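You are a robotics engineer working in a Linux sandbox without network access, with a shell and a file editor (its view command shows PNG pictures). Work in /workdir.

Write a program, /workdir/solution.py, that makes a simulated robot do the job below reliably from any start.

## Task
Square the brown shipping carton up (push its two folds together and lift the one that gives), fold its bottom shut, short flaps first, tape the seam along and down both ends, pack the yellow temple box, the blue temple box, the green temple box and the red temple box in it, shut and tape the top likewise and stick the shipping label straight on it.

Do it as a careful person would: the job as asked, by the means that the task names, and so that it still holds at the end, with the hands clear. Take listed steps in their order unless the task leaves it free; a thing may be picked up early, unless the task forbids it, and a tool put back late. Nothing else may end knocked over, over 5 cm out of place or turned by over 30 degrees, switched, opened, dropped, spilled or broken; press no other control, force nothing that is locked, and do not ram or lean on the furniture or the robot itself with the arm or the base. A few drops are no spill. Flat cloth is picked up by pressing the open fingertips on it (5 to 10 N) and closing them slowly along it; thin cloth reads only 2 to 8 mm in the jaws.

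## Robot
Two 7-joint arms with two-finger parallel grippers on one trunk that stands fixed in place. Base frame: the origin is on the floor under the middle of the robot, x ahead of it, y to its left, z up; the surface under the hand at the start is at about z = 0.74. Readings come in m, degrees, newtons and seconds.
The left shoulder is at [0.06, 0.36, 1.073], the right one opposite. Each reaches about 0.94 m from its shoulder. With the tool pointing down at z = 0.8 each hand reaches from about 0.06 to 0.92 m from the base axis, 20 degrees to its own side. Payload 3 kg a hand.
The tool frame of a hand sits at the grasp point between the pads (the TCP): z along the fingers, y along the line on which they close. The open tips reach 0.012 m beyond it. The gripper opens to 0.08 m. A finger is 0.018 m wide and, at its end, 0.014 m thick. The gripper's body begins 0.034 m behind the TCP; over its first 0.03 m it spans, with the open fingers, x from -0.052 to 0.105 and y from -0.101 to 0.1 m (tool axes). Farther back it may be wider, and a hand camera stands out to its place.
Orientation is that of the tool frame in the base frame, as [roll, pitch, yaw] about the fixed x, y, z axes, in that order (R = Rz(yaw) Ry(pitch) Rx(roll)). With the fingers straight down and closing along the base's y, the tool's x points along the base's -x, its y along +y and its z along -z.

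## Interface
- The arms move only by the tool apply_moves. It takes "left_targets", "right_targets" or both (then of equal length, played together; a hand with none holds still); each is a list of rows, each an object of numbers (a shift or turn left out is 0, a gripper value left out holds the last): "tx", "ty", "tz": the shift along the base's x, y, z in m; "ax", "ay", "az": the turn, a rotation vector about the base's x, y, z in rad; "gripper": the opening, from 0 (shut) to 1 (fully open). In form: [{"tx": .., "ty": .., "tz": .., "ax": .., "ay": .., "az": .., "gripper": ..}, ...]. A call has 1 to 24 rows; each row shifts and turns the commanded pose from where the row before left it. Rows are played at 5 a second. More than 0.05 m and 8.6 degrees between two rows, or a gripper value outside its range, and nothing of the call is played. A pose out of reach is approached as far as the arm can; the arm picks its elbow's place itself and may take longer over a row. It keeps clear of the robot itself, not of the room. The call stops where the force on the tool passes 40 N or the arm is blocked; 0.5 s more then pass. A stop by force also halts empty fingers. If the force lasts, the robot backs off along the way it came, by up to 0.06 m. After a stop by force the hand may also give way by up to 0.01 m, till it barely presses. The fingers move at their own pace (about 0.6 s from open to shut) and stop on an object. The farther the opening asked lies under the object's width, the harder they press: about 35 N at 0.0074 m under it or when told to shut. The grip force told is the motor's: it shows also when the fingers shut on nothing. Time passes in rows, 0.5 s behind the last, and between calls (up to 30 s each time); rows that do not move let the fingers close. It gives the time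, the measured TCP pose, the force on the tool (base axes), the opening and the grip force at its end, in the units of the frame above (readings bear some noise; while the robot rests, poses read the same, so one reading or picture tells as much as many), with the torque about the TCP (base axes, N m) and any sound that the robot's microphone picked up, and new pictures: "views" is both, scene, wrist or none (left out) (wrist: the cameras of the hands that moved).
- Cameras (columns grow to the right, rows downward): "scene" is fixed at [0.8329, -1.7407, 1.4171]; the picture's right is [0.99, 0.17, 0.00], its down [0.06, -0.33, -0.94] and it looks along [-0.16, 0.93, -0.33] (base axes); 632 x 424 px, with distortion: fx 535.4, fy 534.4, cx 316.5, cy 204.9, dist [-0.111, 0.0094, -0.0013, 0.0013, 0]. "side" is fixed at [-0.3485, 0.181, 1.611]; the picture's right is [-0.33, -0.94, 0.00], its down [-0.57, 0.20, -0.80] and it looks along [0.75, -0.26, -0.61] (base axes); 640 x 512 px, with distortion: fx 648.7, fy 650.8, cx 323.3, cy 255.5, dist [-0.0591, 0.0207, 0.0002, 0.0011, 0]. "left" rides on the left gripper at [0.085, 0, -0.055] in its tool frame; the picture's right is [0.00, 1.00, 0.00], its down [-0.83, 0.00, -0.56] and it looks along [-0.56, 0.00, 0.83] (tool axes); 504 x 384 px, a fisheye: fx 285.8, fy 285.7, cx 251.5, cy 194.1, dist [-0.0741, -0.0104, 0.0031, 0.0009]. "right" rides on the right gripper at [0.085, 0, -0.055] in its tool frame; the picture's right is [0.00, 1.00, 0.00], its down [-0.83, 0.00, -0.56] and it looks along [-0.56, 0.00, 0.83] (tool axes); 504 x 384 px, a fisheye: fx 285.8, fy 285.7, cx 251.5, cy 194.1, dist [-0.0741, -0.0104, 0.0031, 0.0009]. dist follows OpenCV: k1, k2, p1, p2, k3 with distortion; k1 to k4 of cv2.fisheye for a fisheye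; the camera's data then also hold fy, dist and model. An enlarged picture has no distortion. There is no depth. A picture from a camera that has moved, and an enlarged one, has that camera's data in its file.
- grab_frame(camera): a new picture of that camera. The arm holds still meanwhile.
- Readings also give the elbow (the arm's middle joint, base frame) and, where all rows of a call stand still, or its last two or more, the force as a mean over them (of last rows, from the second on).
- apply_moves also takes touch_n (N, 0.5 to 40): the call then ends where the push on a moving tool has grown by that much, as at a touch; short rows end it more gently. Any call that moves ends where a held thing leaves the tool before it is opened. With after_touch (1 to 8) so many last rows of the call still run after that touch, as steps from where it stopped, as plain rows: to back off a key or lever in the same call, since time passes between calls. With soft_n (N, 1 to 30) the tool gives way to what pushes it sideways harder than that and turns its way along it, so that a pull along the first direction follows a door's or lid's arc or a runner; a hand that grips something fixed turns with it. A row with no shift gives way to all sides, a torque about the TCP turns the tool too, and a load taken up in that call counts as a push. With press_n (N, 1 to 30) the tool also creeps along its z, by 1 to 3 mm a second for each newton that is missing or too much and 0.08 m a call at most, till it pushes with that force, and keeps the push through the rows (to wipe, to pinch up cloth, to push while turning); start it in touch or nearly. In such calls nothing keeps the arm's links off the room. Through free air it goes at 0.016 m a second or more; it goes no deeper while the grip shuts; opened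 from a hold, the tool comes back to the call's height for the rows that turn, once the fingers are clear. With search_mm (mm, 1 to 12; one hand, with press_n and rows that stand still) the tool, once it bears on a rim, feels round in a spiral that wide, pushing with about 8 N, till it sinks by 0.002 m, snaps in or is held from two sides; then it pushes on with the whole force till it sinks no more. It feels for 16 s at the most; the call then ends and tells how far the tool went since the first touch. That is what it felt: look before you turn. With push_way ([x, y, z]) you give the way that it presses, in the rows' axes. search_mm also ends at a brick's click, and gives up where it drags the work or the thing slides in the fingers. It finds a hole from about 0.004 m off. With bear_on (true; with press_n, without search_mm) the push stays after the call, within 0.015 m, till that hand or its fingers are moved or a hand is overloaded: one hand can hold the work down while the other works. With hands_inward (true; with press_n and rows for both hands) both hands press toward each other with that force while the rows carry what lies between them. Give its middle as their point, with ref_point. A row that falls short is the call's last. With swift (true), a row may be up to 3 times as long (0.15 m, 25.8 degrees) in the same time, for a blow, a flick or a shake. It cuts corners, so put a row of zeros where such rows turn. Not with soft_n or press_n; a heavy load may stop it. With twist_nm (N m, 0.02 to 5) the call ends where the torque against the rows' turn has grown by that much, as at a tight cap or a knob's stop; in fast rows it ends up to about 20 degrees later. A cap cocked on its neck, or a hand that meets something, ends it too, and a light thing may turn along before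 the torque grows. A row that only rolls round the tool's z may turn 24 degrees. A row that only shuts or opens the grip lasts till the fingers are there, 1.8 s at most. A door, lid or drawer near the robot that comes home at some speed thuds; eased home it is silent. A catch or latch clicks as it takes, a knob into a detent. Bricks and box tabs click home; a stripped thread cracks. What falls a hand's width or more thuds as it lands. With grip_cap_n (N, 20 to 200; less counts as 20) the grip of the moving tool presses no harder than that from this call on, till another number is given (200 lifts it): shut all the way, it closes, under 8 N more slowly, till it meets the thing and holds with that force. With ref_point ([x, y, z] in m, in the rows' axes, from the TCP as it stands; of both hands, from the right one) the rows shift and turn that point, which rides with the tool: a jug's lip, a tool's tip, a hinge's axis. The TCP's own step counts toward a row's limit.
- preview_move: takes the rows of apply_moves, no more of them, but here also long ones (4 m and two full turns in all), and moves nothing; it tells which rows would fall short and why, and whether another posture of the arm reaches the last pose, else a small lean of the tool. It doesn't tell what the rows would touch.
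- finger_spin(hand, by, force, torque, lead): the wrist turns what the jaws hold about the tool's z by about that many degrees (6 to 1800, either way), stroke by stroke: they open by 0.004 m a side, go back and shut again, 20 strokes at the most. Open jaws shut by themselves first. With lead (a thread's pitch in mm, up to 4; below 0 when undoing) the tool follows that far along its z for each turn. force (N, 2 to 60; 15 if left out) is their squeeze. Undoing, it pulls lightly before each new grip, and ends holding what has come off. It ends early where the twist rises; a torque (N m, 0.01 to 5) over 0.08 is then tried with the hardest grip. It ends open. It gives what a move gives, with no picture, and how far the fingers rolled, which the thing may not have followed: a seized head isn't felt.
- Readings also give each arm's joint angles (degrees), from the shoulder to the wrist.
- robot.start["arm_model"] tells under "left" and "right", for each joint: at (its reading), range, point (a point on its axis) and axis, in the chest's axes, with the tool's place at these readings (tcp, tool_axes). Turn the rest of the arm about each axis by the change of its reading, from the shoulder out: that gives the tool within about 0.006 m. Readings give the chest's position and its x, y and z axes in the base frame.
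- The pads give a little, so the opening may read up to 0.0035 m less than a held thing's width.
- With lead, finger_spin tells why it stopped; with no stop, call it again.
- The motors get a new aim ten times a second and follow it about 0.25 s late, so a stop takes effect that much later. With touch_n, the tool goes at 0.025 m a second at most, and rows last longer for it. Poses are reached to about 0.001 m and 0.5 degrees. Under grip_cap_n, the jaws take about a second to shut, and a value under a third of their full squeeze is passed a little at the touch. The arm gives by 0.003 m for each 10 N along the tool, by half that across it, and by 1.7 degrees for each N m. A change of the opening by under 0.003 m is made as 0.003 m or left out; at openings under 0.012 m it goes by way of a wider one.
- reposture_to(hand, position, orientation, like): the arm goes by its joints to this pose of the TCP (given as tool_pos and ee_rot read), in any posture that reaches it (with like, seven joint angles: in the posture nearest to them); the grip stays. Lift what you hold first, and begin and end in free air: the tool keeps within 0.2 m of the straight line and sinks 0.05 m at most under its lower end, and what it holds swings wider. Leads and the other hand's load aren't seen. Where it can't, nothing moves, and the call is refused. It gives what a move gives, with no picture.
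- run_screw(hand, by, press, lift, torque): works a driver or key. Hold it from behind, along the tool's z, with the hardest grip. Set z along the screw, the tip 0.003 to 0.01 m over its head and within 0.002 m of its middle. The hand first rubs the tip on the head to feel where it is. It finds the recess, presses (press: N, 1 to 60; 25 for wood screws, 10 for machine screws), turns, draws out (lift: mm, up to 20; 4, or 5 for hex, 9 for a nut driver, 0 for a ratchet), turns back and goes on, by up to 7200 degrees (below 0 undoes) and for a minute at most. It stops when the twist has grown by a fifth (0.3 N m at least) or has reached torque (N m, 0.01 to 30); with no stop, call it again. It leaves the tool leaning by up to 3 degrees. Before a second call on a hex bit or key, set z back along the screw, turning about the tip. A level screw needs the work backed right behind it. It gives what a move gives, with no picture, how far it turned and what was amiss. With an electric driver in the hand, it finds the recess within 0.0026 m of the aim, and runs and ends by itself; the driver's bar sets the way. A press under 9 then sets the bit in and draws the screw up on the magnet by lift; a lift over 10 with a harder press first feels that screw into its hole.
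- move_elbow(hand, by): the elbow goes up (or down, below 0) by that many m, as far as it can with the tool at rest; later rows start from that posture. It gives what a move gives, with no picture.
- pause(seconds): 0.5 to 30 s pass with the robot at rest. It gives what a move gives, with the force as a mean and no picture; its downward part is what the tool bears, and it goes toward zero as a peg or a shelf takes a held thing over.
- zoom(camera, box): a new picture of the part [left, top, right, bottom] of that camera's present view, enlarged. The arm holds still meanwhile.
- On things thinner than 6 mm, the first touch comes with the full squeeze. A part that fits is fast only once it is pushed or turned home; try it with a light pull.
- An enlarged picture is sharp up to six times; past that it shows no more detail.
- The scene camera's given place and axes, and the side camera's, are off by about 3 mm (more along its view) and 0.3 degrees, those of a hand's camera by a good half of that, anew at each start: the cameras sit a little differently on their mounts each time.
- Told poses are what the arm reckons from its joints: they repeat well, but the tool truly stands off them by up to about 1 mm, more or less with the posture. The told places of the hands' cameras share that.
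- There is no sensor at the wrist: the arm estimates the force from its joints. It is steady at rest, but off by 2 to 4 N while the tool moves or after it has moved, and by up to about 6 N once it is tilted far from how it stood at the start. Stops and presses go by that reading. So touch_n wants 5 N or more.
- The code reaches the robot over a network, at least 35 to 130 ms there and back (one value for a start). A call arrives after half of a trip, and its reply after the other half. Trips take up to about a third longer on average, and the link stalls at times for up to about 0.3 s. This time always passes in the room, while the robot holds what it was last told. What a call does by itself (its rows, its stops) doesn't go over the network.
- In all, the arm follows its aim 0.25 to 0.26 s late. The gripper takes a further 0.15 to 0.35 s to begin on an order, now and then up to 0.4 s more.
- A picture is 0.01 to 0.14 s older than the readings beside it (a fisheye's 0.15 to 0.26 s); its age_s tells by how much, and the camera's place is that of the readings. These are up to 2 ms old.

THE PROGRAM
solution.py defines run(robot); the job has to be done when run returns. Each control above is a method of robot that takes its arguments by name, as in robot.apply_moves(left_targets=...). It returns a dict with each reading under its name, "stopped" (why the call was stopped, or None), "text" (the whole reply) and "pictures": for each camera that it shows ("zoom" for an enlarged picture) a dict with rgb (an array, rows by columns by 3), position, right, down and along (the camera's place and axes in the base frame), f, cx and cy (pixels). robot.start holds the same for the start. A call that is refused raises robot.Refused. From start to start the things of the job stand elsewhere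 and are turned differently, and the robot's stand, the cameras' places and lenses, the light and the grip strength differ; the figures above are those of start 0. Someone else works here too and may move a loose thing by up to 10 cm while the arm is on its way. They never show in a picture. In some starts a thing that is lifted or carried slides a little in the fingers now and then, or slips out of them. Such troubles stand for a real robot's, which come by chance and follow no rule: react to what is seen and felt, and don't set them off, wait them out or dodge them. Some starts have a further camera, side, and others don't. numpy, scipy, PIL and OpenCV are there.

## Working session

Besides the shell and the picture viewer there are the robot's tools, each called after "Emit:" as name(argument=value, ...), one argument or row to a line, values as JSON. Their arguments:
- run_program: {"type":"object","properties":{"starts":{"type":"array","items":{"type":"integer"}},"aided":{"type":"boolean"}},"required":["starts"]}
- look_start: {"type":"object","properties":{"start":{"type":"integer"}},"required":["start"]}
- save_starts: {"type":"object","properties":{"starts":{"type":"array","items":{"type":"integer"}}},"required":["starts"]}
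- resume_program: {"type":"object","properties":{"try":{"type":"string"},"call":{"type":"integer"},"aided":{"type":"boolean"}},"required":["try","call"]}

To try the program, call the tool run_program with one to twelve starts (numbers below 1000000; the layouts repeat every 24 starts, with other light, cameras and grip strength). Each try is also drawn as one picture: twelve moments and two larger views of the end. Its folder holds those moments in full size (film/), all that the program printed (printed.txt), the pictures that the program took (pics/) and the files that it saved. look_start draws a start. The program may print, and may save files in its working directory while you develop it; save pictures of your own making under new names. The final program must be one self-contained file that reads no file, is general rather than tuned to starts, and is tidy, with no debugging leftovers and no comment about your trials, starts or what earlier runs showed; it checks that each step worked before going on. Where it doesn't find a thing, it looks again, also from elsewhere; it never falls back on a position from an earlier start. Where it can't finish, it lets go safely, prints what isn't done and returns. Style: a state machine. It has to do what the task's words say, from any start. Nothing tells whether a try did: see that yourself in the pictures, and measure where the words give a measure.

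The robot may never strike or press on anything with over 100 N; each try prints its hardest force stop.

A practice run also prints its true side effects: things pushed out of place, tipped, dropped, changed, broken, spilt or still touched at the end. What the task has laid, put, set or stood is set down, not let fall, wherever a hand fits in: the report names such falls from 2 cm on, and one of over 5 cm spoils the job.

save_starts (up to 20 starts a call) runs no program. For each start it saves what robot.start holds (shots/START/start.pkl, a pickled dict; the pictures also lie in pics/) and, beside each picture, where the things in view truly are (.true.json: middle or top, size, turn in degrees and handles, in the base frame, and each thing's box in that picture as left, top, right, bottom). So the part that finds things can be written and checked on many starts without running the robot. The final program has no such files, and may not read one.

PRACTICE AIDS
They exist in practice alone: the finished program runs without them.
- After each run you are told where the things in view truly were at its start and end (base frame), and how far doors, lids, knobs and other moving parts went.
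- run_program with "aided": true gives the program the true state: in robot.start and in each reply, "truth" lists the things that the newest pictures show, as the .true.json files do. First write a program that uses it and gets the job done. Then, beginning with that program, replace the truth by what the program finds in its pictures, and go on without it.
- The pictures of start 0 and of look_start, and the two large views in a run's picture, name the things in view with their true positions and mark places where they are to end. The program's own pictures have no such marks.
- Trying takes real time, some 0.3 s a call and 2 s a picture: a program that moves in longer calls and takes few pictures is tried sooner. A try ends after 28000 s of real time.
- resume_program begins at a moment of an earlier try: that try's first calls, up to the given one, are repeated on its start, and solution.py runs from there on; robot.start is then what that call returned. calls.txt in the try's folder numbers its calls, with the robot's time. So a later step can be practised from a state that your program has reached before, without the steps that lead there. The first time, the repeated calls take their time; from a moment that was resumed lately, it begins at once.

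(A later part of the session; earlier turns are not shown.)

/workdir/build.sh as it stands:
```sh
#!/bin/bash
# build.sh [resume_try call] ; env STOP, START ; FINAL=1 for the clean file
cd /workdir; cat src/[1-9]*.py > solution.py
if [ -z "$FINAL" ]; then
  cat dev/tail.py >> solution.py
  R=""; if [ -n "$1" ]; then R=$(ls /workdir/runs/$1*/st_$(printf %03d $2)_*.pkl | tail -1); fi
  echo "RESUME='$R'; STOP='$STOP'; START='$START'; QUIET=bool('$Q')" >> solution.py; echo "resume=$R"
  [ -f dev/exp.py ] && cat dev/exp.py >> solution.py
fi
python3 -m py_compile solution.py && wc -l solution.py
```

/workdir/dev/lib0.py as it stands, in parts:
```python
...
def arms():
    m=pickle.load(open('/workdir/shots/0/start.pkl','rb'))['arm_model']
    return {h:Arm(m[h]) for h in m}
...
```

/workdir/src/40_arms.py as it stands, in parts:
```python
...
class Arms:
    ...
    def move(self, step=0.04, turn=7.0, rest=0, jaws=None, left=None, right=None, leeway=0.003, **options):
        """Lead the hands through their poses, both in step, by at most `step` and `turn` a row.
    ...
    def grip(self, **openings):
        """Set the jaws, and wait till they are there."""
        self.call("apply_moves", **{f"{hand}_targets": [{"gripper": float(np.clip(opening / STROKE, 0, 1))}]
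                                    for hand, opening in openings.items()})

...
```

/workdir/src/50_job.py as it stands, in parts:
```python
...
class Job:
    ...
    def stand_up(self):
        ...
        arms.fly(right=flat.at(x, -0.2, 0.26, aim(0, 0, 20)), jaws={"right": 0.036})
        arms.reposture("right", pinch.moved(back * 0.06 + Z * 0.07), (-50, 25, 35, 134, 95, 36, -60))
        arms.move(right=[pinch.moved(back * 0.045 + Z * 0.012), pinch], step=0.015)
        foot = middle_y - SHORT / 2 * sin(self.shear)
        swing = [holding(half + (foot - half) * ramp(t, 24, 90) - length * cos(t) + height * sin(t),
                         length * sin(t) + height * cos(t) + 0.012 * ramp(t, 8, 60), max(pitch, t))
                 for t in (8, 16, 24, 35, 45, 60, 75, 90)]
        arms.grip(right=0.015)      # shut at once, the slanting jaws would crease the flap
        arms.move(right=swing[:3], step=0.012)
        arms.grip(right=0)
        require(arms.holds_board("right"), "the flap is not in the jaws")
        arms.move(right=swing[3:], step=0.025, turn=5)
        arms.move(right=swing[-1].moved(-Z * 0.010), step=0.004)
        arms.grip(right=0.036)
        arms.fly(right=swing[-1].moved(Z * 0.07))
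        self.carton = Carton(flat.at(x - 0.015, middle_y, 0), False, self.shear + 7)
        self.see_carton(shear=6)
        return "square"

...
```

```bash
cd /workdir && python3 - <<'E'
import re
p='src/50_job.py'; s=open(p).read()
s=s.replace("""        arms.move(right=swing[:3], step=0.012)
        arms.grip(right=0)
""","""        for pose in swing[:3]:
            with contextlib.suppress(Trouble):      # the robot halts where the flap comes loose between the jaws
                arms.move(right=pose, step=0.012)
        arms.grip(right=0)
""")
open(p,'w').write(s)
E
Q=1 STOP=fold_short_flaps ./build.sh; cat src/60_tape.py
```

```text
resume=
2019 solution.py

    # ---- taping

    def see_gun(self):
        """Find the lying tape gun, from further places if need be."""
        for yaw, pitch, distance in ((-5, 20, 0.36), (20, 15, 0.42), (-25, 25, 0.46)):
            view = looking_at(self.gun(GUN_MIDDLE), distance, aim(yaw, pitch))
            self.arms.fly(right=within_reach("right", view), jaws={"right": STROKE}, rest=1)
            found = find_gun(self.arms.shot("right"), self.gun(GUN_MIDDLE), 0.35)
            if found:
                self.gun = found
                return found
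        raise Trouble("the tape gun can't be seen")

    def swing_gun(self, angle):
        """Turn the lying gun about its roll, with one finger at the end of its handle: the far
        finger of the open hand pulls (angle below 0), the shut fingers push."""
        arms, gun, pull = self.arms, self.gun, angle < 0
        farthest = gun if pull else gun.at(*GUN_PIVOT, rot(Z, angle), GUN_PIVOT)

        def touching(turn, yaw, gap=0.0):
            place = gun.at(*GUN_PIVOT, rot(Z, turn), GUN_PIVOT)(-0.046, (0.013 + gap) * np.sign(angle), 0.004)
            return Pose(place + rot(Z, yaw) @ Y * (STROKE / 2 if pull else FINGER), aim(yaw, 40))

        yaws = farthest.yaw - np.arange(20, 41, 4)
        yaw = next((y for y in yaws if slack("right", touching(max(angle, 0), y, 0.007)) > 0.006), yaws[-1])
        start = touching(0, yaw, 0.007 if pull else 0.012)
        arms.fly(right=within_reach("right", start.moved(Z * 0.07)), jaws={"right": STROKE * pull}, rest=2)
        arms.move(right=start, step=0.015)
        arms.move(right=[touching(turn, yaw) for turn in np.linspace(0, angle, 6)], step=0.012)
        end = touching(angle, yaw, 0.008)
        arms.fly(right=[end, end.moved(Z * 0.07 - rot(Z, yaw) @ X * 0.02)], step=0.02)

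    def find_gun_home(self):
        """Where someone has moved the gun to, it belongs from now on."""
        last = self.gun
        if np.linalg.norm(self.see_gun()(GUN_MIDDLE) - last(GUN_MIDDLE)) > 0.02 or self.gun_place is None:
            self.gun_home, self.gun_place = self.gun, None
        return "take_gun"

    def take_gun(self):
        """Swing the gun's handle into reach, grip it behind the roll and lift it."""
        arms = self.arms

        def can_take(gun, margin):
            return (slack("right", gun @ GUN_GRIP) > margin
                    and wrap(gun.yaw - bearing(gun.p - SHOULDER["right"])) < 48 - 400 * margin)

        if not can_take(self.gun, 0.003):
            self.swing_gun(next((a for a in range(-6, -46, -2)
                                 if can_take(self.gun.at(*GUN_PIVOT, rot(Z, a), GUN_PIVOT), 0.012)), -45))
            require(can_take(self.see_gun(), 0.003), "the tape gun is out of reach")
        arms.reposture("right", (self.gun @ GUN_GRIP).moved(Z * 0.09), TAKING_GUN)
        gun = find_gun(arms.shot("right", BODY_ROW), self.gun(GUN_MIDDLE), 0.25)
        if gun is None or np.linalg.norm(gun.p - self.gun.p) > 0.015:
            return "find_gun_home"
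        self.gun, self.gun_place, grip = gun, self.gun_place or gun, gun @ GUN_GRIP
        arms.move(right=[grip.moved(Z * 0.03), grip], jaws={"right": 0.05}, step=0.015)
        arms.grip(right=0)
        self.grip = GUN_GRIP
        arms.move(right=[grip.moved(Z * 0.02), grip.moved(Z * 0.1 - gun.R[:, 0] * 0.02)], step=0.015, rest=1)
        self.see_gun_in_hand()
        return "lay_gun_down" if self.taped else "bring_gun"

    def holds_gun(self):
        return self.grip is not None and 0.018 < self.arms.opening("right") < 0.032

    def see_gun_in_hand(self):
        """Measure how the gun sits in the jaws: it may slide and tilt between the pads."""
        require(self.holds_gun(), "the tape gun is not in the jaws")
        shot = self.arms.shot("right", BODY_ROW)
        shot.hiding.clear()
        ideal, pads = self.arms.pose("right") @ GUN_GRIP.inverse(), GUN_GRIP.p

        def seat(q):
            return ideal.at(*(pads + q[:3]), rot(Y, q[3]) @ rot(Z, q[4]), pads)

        view = View(shot, ideal(0.095, 0.015, 0.02), 0.07)
        found, score = fit([(view, view.evidence("red"))], lambda q: gun_red_shapes(seat(q)), np.zeros(5),
                           (0.007, 0.001, 0.003, 3, 1), pull=vec(0, 30, 30, 0, 30), rounds=30)
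        require(score > 0.2, "the tape gun sits badly in the jaws")
        self.grip = seat(found * (1, 0, 1, 1, 0)).inverse() @ self.arms.pose("right")

    def rolling(self, x, z, swing):
        """The right hand's pose for the gun's roller at x, z in the plane of the seam, with the
        gun's head swung to the right from straight down."""
        R = np.column_stack([vec(sin(swing), 0, -cos(swing)), vec(cos(swing), 0, sin(swing)), -Y])
        return self.carton.pose.at(x, 0, z, R, ROLLER) @ self.grip

    def carrying_gun(self):
        """Poses and postures from the gun's place to the carton's right end; the elbow swings over."""
        at = self.carton.pose.at
        return [(at(0.27, -0.04, 0.28, rot(Z, 100) @ GUN_GRIP.R), (30, 35, -55, 95, 70, 55, 95)),
                (at(0.24, -0.08, 0.33, rot(Z, 125) @ GUN_GRIP.R), (-15, 10, 0, 105, 35, 55, 85)),
                (at(0.24, -0.08, 0.33, rot(Z, 160) @ GUN_GRIP.R), (-65, 30, 60, 100, 0, 80, 70)),
                (self.rolling(0.16, 0.25, -60), (-80, 55, 80, 100, 25, 42, -30))]

    def carry_gun(self, pose, like):
        self.arms.reposture("right", pose, like)
        require(self.holds_gun(), "the tape gun has left the jaws")

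    def bring_gun(self):
        for pose, like in self.carrying_gun():
            self.carry_gun(pose, like)
        return "tape_right_end"

    def on_seam(self, station, lift=0.0):
        """The hand's pose at a station of the tape's way: its length from the middle of the seam
        (to the right), how far the board there faces right from up, and the gun's swing."""
        length, facing, swing = station
        out = ROLLER_RADIUS + lift
        return self.rolling(np.clip(length, -END, END) + out * sin(facing),
                            self.carton.top - max(abs(length) - END, 0) + out * cos(facing), swing)

    def bear_on(self, station):
        """Set the roller's aim so deep that the board holds the roller back by its bite."""
        arms, roller = self.arms, self.grip.local(ROLLER)
        outward = self.carton.pose.R @ vec(sin(station[1]), 0, cos(station[1]))
        for _ in range(8):
            missing = self.bite - (arms.pose("right")(roller) - arms.target["right"](roller)) @ outward
            if abs(missing) < 0.0009:
                return
            self.depth += np.clip(missing, -0.004, 0.0028)
            arms.move(right=self.on_seam(station, -self.depth), step=0.002)
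        raise Trouble("the roller finds no firm board")

    def set_roller(self, station, bite):
        """From just off the board, look how the gun sits and set the roller down."""
        self.arms.move(right=self.on_seam(station, 0.007), step=0.01, rest=1)
        self.see_gun_in_hand()
        self.arms.move(right=[self.on_seam(station, 0.006), self.on_seam(station)], step=0.003)
        self.depth, self.bite, self.since_rip = 0.0, bite, [station]

    def lay_tape(self, *stations):
        """Roll on through the stations. The roll rips for each 2 cm that it pays out; where the
        tape snaps or stays silent, the roller starts again where it last ripped."""
        arms, ahead, faults = self.arms, [], 0
        for a, b in zip((self.since_rip[-1], *stations), stations):
            ahead += list(np.linspace(a, b, int(abs(b[0] - a[0]) / 0.017) + 2)[1:])
        while ahead:
            passed = self.since_rip
            self.bear_on(passed[-1])
            passed.append(ahead.pop(0))
            arms.move(right=self.on_seam(passed[-1], -self.depth), step=0.004, turn=4)
            heard = arms.listen()
            if ("snap" in heard and len(passed) > 2) or (abs(passed[-1][0] - passed[0][0]) > 0.04 and "rip" not in heard):
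                faults += 1
                require(faults < 4, "the tape does not stick")
                arms.move(right=[self.on_seam(station, 0.007) for station in passed[::-1]], step=0.01)
                self.set_roller(passed[0], self.bite)
                ahead = passed[1:] + ahead
            elif "rip" in heard:
                self.since_rip = passed[-1:]

    def tape_right_end(self):
        """Start the strip low on the right wall and roll it up over the edge."""
        arms, last = self.arms, (END - 0.004, 0, -52)
        first = (END + (0.047 if self.carton.upright else 0.051), 90, -55)
        arms.move(right=[self.on_seam((END, 90, -60), 0.025), self.on_seam(first, 0.02)], step=0.02)
        self.set_roller(first, ROLLER_BITE)
        self.lay_tape((END + 0.03, 90, -64), (END + 0.002, 90, -64))
        arms.move(right=self.on_seam((END, 65, -62), -0.6 * self.depth - 0.001), step=0.003)
        self.depth, self.since_rip = 0.0025, [last]
        arms.move(right=[self.on_seam(station, -self.depth) for station in ((END, 35, -58), last)], step=0.003)
        return "tape_seam"

    def tape_seam(self):
        """Roll on to the left edge; the left hand lets go of the seam on the way."""
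        arms = self.arms
        self.lay_tape((0.1, 0, -38))
        for station in ((0.075, 0, -27), (0.06, 0, -20), (0.045, 0, -12), (0.03, 0, -5), (0.015, 0, -3)):
            self.lay_tape(station)
            for _ in range(5):      # with the elbow low, the wrist turns over instead of bending back
                turned, bent = arms.joints("right")[4:6]
                if ((turned > -70 and station[0] > 0.04) or bent < 9) and arms.now["right_elbow"][2] > 1.14:
                    arms.call("move_elbow", hand="right", by=-0.035)
        self.lay_tape((-0.01, 0, 0))
        require(arms.joints("right")[5] > -15, "the right wrist bends the wrong way")
        waiting = self.steadying(0.28, -0.12)
        arms.move(left=arms.target["left"].moved(Z * 0.04 - self.carton.pose.R[:, 0] * 0.02), step=0.015)
        arms.fly(left=waiting, jaws={"left": 0})
        arms.reposture("left", waiting, (35, 15, -5, 85, 35, 75, -155))
        self.lay_tape((0.01 - END, 0, 12))
        return "tape_left_end"

    def steadying(self, height, shift=0.0):
        """The left hand's shut fingers on the far flap, with the arm over the tape gun."""
        return self.carton.pose.at(shift - 0.053, 0.062, self.carton.top + height, aim(-50, 30) @ rot(Z, 70), TIP)

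    def tape_left_end(self):
        """Steady the carton, roll the strip down the left wall and tear it off."""
        arms = self.arms
        swing, tail, bite = (74, 0.047, 0.0046) if self.carton.upright else (82, 0.062, 0.0031)
        first, last = (-END - 0.005, -90, swing), (-END - tail, -90, swing)
        arms.move(right=[self.on_seam((0.01 - END, 0, s), 0.009) for s in np.linspace(12, swing, 5)], step=0.02)
        arms.move(left=[self.steadying(0.07), self.steadying(0.012)], step=0.025)
        arms.move(left=self.steadying(-0.0065), step=0.004)
        arms.move(right=[self.on_seam((-END, facing, swing), 0.008) for facing in (-30, -60, -90)], step=0.006)
        self.set_roller(first, bite)
        self.lay_tape(last)
        arms.move(right=self.on_seam(last, 0.02), step=0.01)
        arms.move(left=self.steadying(0.04), step=0.015)
        arms.fly(left=self.steadying(0.28, -0.12))
        arms.move(right=[self.rolling(-0.17, self.carton.top + 0.01, 65), self.rolling(-0.16, self.carton.top + 0.09, 35)], step=0.02)
        require("snap" in arms.listen(), "the tape did not tear off")
        self.taped = True
        return "return_gun"

    def return_gun(self):
        """Carry the gun back from over the carton; the wrist turns back on the way."""
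        arms, way = self.arms, self.carrying_gun()[::-1]
        if arms.joints("right")[4] < -50:
            arms.move(right=[self.rolling(0, self.carton.top + 0.08, 10), self.rolling(0.15, 0.25, 2)], step=0.03)
            way.insert(0, (self.rolling(0.16, 0.25, -25), (-82, 62, 88, 110, -15, 22, -30)))
        start = min(range(len(way)), key=lambda i: np.abs(np.subtract(way[i][1], arms.joints("right"))).sum())
        for pose, like in way[start:]:
            self.carry_gun(pose, like)
        return "lay_gun_down"

    def lay_gun_down(self):
        """Lay the gun down where it was taken; if the seam is not taped yet, it is taken anew."""
        arms = self.arms
        self.see_gun_in_hand()
        down = self.gun_place @ self.grip
        self.carry_gun(down.moved(Z * 0.09), TAKING_GUN)
        arms.move(right=down.moved(Z * 0.02), step=0.015)
        arms.move(right=down, step=0.005, touch_n=12)
        arms.grip(right=0.05)
        self.gun, self.grip = self.gun_place, None
        arms.fly(right=down.moved(Z * 0.1))
        return "check_tape" if self.taped else "look_again_for_gun"

    def check_tape(self):
        """Look at the strip from both ends. One with gaps gets another over it."""
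        arms, carton = self.arms, self.carton
        self.park("right")
        arms.fly(left=PARKED["left"])
        arms.fly(right=looking_at(carton.pose(END, 0, carton.top), 0.36, aim(carton.pose.yaw + 160, 20)),
                 left=looking_at(carton.pose(0, 0, carton.top), 0.46, aim(self.table.yaw, 25)), rest=1)
        shots, self.strips = [arms.shot(hand) for hand in SHOULDER], self.strips + 1
        if bare_length(shots, self.see_carton(shots, flaps=SHUT)) < 0.015:
            self.done("tape its top" if carton.upright else "tape its bottom")
        elif self.strips < 3:
            self.taped = False
            return "look_again_for_gun"
        return "tidy_gun" if carton.upright else "turn_over"

    def tidy_gun(self):
        """Swing the gun's handle back to how it lay."""
        home = self.gun_home
        for _ in range(3):
            angle = wrap(home.yaw - self.see_gun().yaw)
            if abs(angle) < 12:
                break
            self.swing_gun(np.clip(angle - 4 * np.sign(angle), -35, 35))
        require(abs(angle) < 28 and np.linalg.norm(self.gun(GUN_MIDDLE) - home(GUN_MIDDLE)) < 0.045,
                "the tape gun is not back in its place")
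        self.done("put the tape gun back")
        return "take_label"

    def recover_taping(self):
        """Take the roller off the carton. A gun that is still held is laid down and taken anew."""
        arms, carton = self.arms, self.carton
        arms.settle("left", "right")
        if not self.holds_seam() and arms.pose("left").p[2] < carton.top + TABLE_Z + 0.2:
            arms.move(left=arms.target["left"].moved(Z * 0.04), step=0.015)
            arms.fly(left=self.steadying(0.28, -0.12))
        gun = arms.pose("right") @ (self.grip or GUN_GRIP).inverse()
        x, _, z = carton.pose.local(gun(ROLLER))
        aside = carton.pose.R[:, 0] * np.sign(x) * 0.015 * (z < carton.top)
        if self.holds_gun() and gun.R[2, 2] > 0.7 and gun.p[2] < TABLE_Z + 0.2:
            arms.fly(right=arms.target["right"].moved(Z * 0.03), step=0.015)
            return "lay_gun_down"
        arms.fly(right=[arms.target["right"].moved(aside + Z * rise) for rise in (0, max(carton.top + 0.06 - z, 0))], step=0.02)
        if self.holds_gun():
            return "return_gun"
        self.gun, self.grip = on_table(*gun(GUN_MIDDLE)[:2], self.gun.yaw, GUN_HEIGHT).at(*-GUN_MIDDLE), None
        return "look_again_for_gun"

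    def look_again_for_gun(self):
        """After a mishap, measure the carton and the gun anew, and hold the seam shut again."""
        arms = self.arms
        self.park("right")
        if self.holds_seam():
            self.see_shut_carton()
        else:
            self.park("left")
            if min(self.see_carton(spread=0.02, flaps=(15, 0, 15, 0)).flaps) < 78:
                return "recover_folding"
            self.carton.flaps[:] = 90
            arms.fly(left=self.carton.pose.at(-0.2, 0, self.carton.crease + 0.15, aim(0, 45)), jaws={"left": 0.048})
            arms.move(left=self.holding_seam(0.03), step=0.025)
            arms.move(left=self.holding_seam(-0.008), step=0.007)
        self.see_gun()
        return "take_gun"
```

Emit:
run_program(
  starts=[0,2],
  aided=true,
)

```text
start 0: the program ran to its end; ended at 90 s after 44 calls; force stops 0; side effects: none; picture: runs/077_start0/film.png
truly, at the start (base frame, m): brown shipping carton middle [0.6, -0.251, 0.742], turned -34.0 degrees; yellow temple box middle [0.392, -0.104, 0.757], turned 36.0 degrees; brown shipping carton inside top [0.575, -0.288, 0.828], turned -34.0 degrees; blue temple box middle [0.375, -0.014, 0.757], turned 54.0 degrees; green temple box middle [0.531, -0.035, 0.757], turned 52.0 degrees; red temple box middle [0.486, 0.065, 0.757], turned -86.0 degrees; shipping label middle [0.595, 0.126, 0.815], turned -38.0 degrees; brown shipping carton left bottom flap middle [0.52, -0.306, 0.749], turned to 0.0 degrees (shut 90.0, open 0.0); label feeder middle [0.611, 0.146, 0.777], turned -38.0 degrees; brown shipping carton front bottom flap middle [0.547, -0.329, 0.742], turned to 0.0 degrees (shut 90.0, open 0.0); brown shipping carton left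 wall middle [0.57, -0.231, 0.749], turned to 2.0 degrees (shut 90.0, open 0.0); brown shipping carton left top flap middle [0.621, -0.157, 0.749], turned to 0.0 degrees (shut 90.0, open 0.0); brown shipping carton back bottom flap middle [0.688, -0.424, 0.752], turned to 0.0 degrees (shut 90.0, open 0.0); brown shipping carton front top flap middle [0.652, -0.173, 0.742], turned to 0.0 degrees (shut 90.0, open 0.0); brown shipping carton back wall middle [0.741, -0.346, 0.752], turned to 178.0 degrees (shut 90.0, open 0.0); brown shipping carton right bottom flap middle [0.72, -0.44, 0.745], turned to -0.0 degrees (shut 90.0, open 0.0)
truly, at the end (base frame, m): brown shipping carton middle [0.51, -0.302, 0.876], turned -60.0 degrees; yellow temple box middle [0.392, -0.104, 0.757], turned 36.0 degrees; brown shipping carton inside top [0.585, -0.259, 0.921], turned -60.0 degrees; blue temple box middle [0.375, -0.014, 0.757], turned 54.0 degrees; green temple box middle [0.531, -0.035, 0.757], turned 52.0 degrees; red temple box middle [0.486, 0.065, 0.757], turned -86.0 degrees; shipping label middle [0.595, 0.126, 0.815], turned -38.0 degrees; brown shipping carton front bottom flap middle [0.51, -0.302, 0.97], turned to 0.0 degrees (shut 90.0, open 0.0); brown shipping carton left bottom flap middle [0.526, -0.155, 0.966], turned to -0.4 degrees (shut 90.0, open 0.0); brown shipping carton right bottom flap middle [0.647, -0.367, 0.966], turned to -0.4 degrees (shut 90.0, open 0.0); brown shipping carton back bottom flap middle [0.663, -0.22, 0.97], turned to 0.2 degrees (shut 90.0, open 0.0); brown shipping carton left wall middle [0.526, -0.155, 0.876], turned to 88.2 degrees (shut 90.0, open 0.0); brown shipping carton right wall middle [0.647, -0.367, 0.876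], turned to 88.2 degrees (shut 90.0, open 0.0); brown shipping carton back wall middle [0.663, -0.22, 0.876], turned to 91.8 degrees (shut 90.0, open 0.0); brown shipping carton left top flap middle [0.525, -0.154, 0.787], turned to -1.3 degrees (shut 90.0, open 0.0)
truly, parts that move: brown shipping carton left bottom flap turns from 90 (shut) to 0 (open) degrees: 0 at the start, -0.6 to 0 on the way, -0.4 at the end; brown shipping carton front bottom flap turns from 90 (shut) to 0 (open) degrees: 0 at the start, 0 to 0 on the way, 0 at the end; brown shipping carton left wall turns from 90 (shut) to 0 (open) degrees: 2 at the start, 2 to 120.4 on the way, 88.2 at the end; brown shipping carton left top flap turns from 90 (shut) to 0 (open) degrees: 0 at the start, -1.3 to 0 on the way, -1.3 at the end; brown shipping carton back bottom flap turns from 90 (shut) to 0 (open) degrees: 0 at the start, -7.1 to 0.8 on the way, 0.2 at the end; brown shipping carton front top flap turns from 90 (shut) to 0 (open) degrees: 0 at the start, 0 to 2.4 on the way, 1.7 at the end; brown shipping carton back wall turns from 90 (shut) to 0 (open) degrees: 178 at the start, 59.6 to 178 on the way, 91.8 at the end; brown shipping carton right bottom flap turns from 90 (shut) to 0 (open) degrees: -0 at the start, -0.7 to 0.6 on the way, -0.4 at the end
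44 end fold_short_flaps real=119 ['fold its bottom', 'tape its bottom', 'pack the boxes', 'fold its top', 'tape its top', 'put the tape gun back', 'stick the label on straight'] {}

start 2: the program ran to its end; ended at 93 s after 46 calls; force stops 0; side effects: none; picture: runs/077_start2/film.png
truly, at the start (base frame, m): brown shipping carton middle [0.645, -0.168, 0.742], turned -45.0 degrees; yellow temple box middle [0.473, -0.083, 0.757], turned -141.0 degrees; brown shipping carton inside top [0.613, -0.2, 0.828], turned -45.0 degrees; blue temple box middle [0.378, -0.023, 0.757], turned -103.0 degrees; green temple box middle [0.564, 0.012, 0.757], turned 46.0 degrees; red temple box middle [0.538, 0.08, 0.757], turned -135.0 degrees; shipping label middle [0.634, 0.139, 0.815], turned -45.0 degrees; label feeder middle [0.653, 0.158, 0.777], turned -45.0 degrees; brown shipping carton left bottom flap middle [0.556, -0.207, 0.749], turned to 0.0 degrees (shut 90.0, open 0.0); brown shipping carton front bottom flap middle [0.578, -0.235, 0.742], turned to 0.0 degrees (shut 90.0, open 0.0); brown shipping carton left wall middle [0.62, -0.144, 0.749], turned to 2.0 degrees (shut 90.0, open 0.0); brown shipping carton left top flap middle [0.684, -0.08, 0.749], turned to 0.0 degrees (shut 90.0, open 0.0); brown shipping carton back bottom flap middle [0.699, -0.355, 0.752], turned to 0.0 degrees (shut 90.0, open 0.0); brown shipping carton front top flap middle [0.711, -0.102, 0.742], turned to 0.0 degrees (shut 90.0, open 0.0); brown shipping carton right bottom flap middle [0.726, -0.377, 0.745], turned to -0.0 degrees (shut 90.0, open 0.0); brown shipping carton back wall middle [0.765, -0.289, 0.752], turned to 178.0 degrees (shut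 90.0, open 0.0)
truly, at the end (base frame, m): brown shipping carton middle [0.543, -0.269, 0.876], turned -60.0 degrees; yellow temple box middle [0.473, -0.083, 0.757], turned -141.0 degrees; brown shipping carton inside top [0.618, -0.226, 0.921], turned -60.0 degrees; blue temple box middle [0.378, -0.023, 0.757], turned -103.0 degrees; green temple box middle [0.564, 0.012, 0.757], turned 46.0 degrees; red temple box middle [0.538, 0.08, 0.757], turned -135.0 degrees; shipping label middle [0.634, 0.139, 0.815], turned -45.0 degrees; brown shipping carton front bottom flap middle [0.543, -0.269, 0.97], turned to -0.0 degrees (shut 90.0, open 0.0); brown shipping carton left bottom flap middle [0.558, -0.122, 0.966], turned to -0.4 degrees (shut 90.0, open 0.0); brown shipping carton right bottom flap middle [0.68, -0.333, 0.966], turned to -0.1 degrees (shut 90.0, open 0.0); brown shipping carton back bottom flap middle [0.697, -0.185, 0.97], turned to -2.3 degrees (shut 90.0, open 0.0); brown shipping carton left wall middle [0.558, -0.122, 0.876], turned to 88.4 degrees (shut 90.0, open 0.0); brown shipping carton right wall middle [0.68, -0.333, 0.876], turned to 88.4 degrees (shut 90.0, open 0.0); brown shipping carton back wall middle [0.696, -0.186, 0.876], turned to 91.6 degrees (shut 90.0, open 0.0); brown shipping carton left top flap middle [0.558, -0.121, 0.787], turned to -1.3 degrees (shut 90.0, open 0.0)
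truly, parts that move: brown shipping carton left bottom flap turns from 90 (shut) to 0 (open) degrees: 0 at the start, -0.4 to 0.3 on the way, -0.4 at the end; brown shipping carton front bottom flap turns from 90 (shut) to 0 (open) degrees: 0 at the start, 0 to 0.1 on the way, -0 at the end; brown shipping carton left wall turns from 90 (shut) to 0 (open) degrees: 2 at the start, 2 to 120.1 on the way, 88.4 at the end; brown shipping carton left top flap turns from 90 (shut) to 0 (open) degrees: 0 at the start, -1.3 to 0 on the way, -1.3 at the end; brown shipping carton back bottom flap turns from 90 (shut) to 0 (open) degrees: 0 at the start, -9.4 to 0 on the way, -2.3 at the end; brown shipping carton front top flap turns from 90 (shut) to 0 (open) degrees: 0 at the start, 0 to 0 on the way, 0 at the end; brown shipping carton right bottom flap turns from 90 (shut) to 0 (open) degrees: -0 at the start, -0.5 to 0.2 on the way, -0.1 at the end; brown shipping carton back wall turns from 90 (shut) to 0 (open) degrees: 178 at the start, 59.9 to 178 on the way, 91.6 at the end
46 end fold_short_flaps real=119 ['fold its bottom', 'tape its bottom', 'pack the boxes', 'fold its top', 'tape its top', 'put the tape gun back', 'stick the label on straight'] {}
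```

```bash
cd /workdir && for s in 0 2; do n=$(grep -m1 ' stand_up' runs/077_start$s/out.txt | cut -d' ' -f1); sed -n "$((n+4)),$((n+13))p" runs/077_start$s/log.txt | sed 's/stopped.*|/ST|/' | cut -c1-200;  grep ' see d' runs/077_start$s/out.txt; done; Q=1 ./build.sh
```

```text
22 apply_moves t=45.4 r[606 -407 809] F[3 2 -4] w16.0 q[-42 32 29 127 79 36 -57]    | Kb-2 Lw19  
23 apply_moves t=46.9 r[614 -397 844] F[2 2 -4] w15.1 q[-42 27 30 129 78 37 -52]  ST| Kb-2 Lw29  
24 apply_moves t=48.3 r[623 -383 879] F[2 2 -3] w15.1 q[-41 22 31 129 77 38 -47]    | Kb-2 Lw30  
25 apply_moves t=49.6 r[635 -366 913] F[3 2 -4] w15.1 q[-39 19 32 129 76 38 -42]    | Kb-2 Lw31  
26 apply_moves t=50.8 r[635 -366 913] F[3 3 -3] w2.9 q[-40 19 32 129 77 38 -42]    | Kb-7 Ft2 Lw12  
27 apply_moves t=54.1 r[691 -284 1014] F[1 -1 -2] w2.9 q[-13 19 22 103 -9 59 47]    | Kb-2 Ft2 Lw17  
28 apply_moves t=55.3 r[692 -284 1011] F[0 -2 12] w2.9 q[-13 19 22 104 -9 58 47]    | Ft2 Lw14  
29 apply_moves t=57.3 r[692 -284 1012] F[1 -1 -1] w35.9 q[-13 19 22 104 -9 58 47]    | Ft2 Lw22  
30 apply_moves t=58.2 r[691 -284 1084] F[2 -0 -3] w35.9 q[-13 16 22 97 -7 68 45]    | Ft2 Lw25  
31 apply_moves t=61.0 l[499 -147 1218] F[-2 -0 0] w0.0 q[34 6 16 98 -5 52 7] r[585 -357 1240] F[-0 1 -2] w35.9 q[-20 -9 18 105 6 80 -39]    | Ft2 Lw25  cart[-84 76] 0.2
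  33 see d[-7 29] y-34.2 sh24 fl[-1 -0 2 2] s0.86 err[-0 -3] 0.2 Lw25 
  44 see d[3 -3] y-60.0 sh87 fl[-1 1 2 1] s0.74 err[1 -1] -0.0 Lw88 
24 apply_moves t=48.3 r[626 -328 807] F[1 -1 2] w15.8 q[-38 35 37 126 107 23 -70]    | Kb-4 Lw18  
25 apply_moves t=49.7 r[634 -320 843] F[1 -1 1] w15.0 q[-39 31 40 126 104 21 -62]  ST| Kb-3 Lw28  
26 apply_moves t=51.1 r[646 -308 879] F[1 -1 0] w15.0 q[-38 27 42 127 100 20 -55]    | Kb-3 Lw31  
27 apply_moves t=52.5 r[662 -293 912] F[1 -1 2] w15.0 q[-37 24 43 125 96 20 -46]    | Kb-3 Lw33  
28 apply_moves t=53.7 r[662 -293 912] F[1 -2 2] w3.2 q[-37 24 43 125 96 20 -47]    | Kb-9 Lw13  
29 apply_moves t=57.0 r[714 -242 1014] F[1 1 1] w3.0 q[-6 24 19 96 -9 62 61]    | Kb-6 Lw28  
30 apply_moves t=58.2 r[714 -242 1006] F[2 1 5] w3.2 q[-6 24 19 96 -10 60 61]    | Lw24  
31 apply_moves t=59.8 r[714 -241 1006] F[2 -0 1] w36.0 q[-6 24 19 96 -10 61 61]    | Kb-2 Lw26  
32 apply_moves t=60.7 r[714 -242 1084] F[0 -0 0] w36.0 q[-6 21 19 89 -7 71 60]    | Kb-2 Lw26  
33 apply_moves t=63.9 l[517 -99 1219] F[1 -1 0] w0.0 q[28 1 18 104 -1 50 1] r[606 -308 1241] F[0 1 3] w36.0 q[-16 -6 19 101 4 80 -32]    | Kb-2 Lw26  cart[-77 49] 0.3
  35 see d[1 2] y-45.2 sh26 fl[-0 1 -1 3] s0.84 err[-2 -1] 0.2 Kb-2 Lw26 
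  46 see d[4 -2] y-60.1 sh88 fl[-0 1 0 1] s0.72 err[-1 -1] 0.1 Kb-2 Lw88 
resume=
2019 solution.py
```

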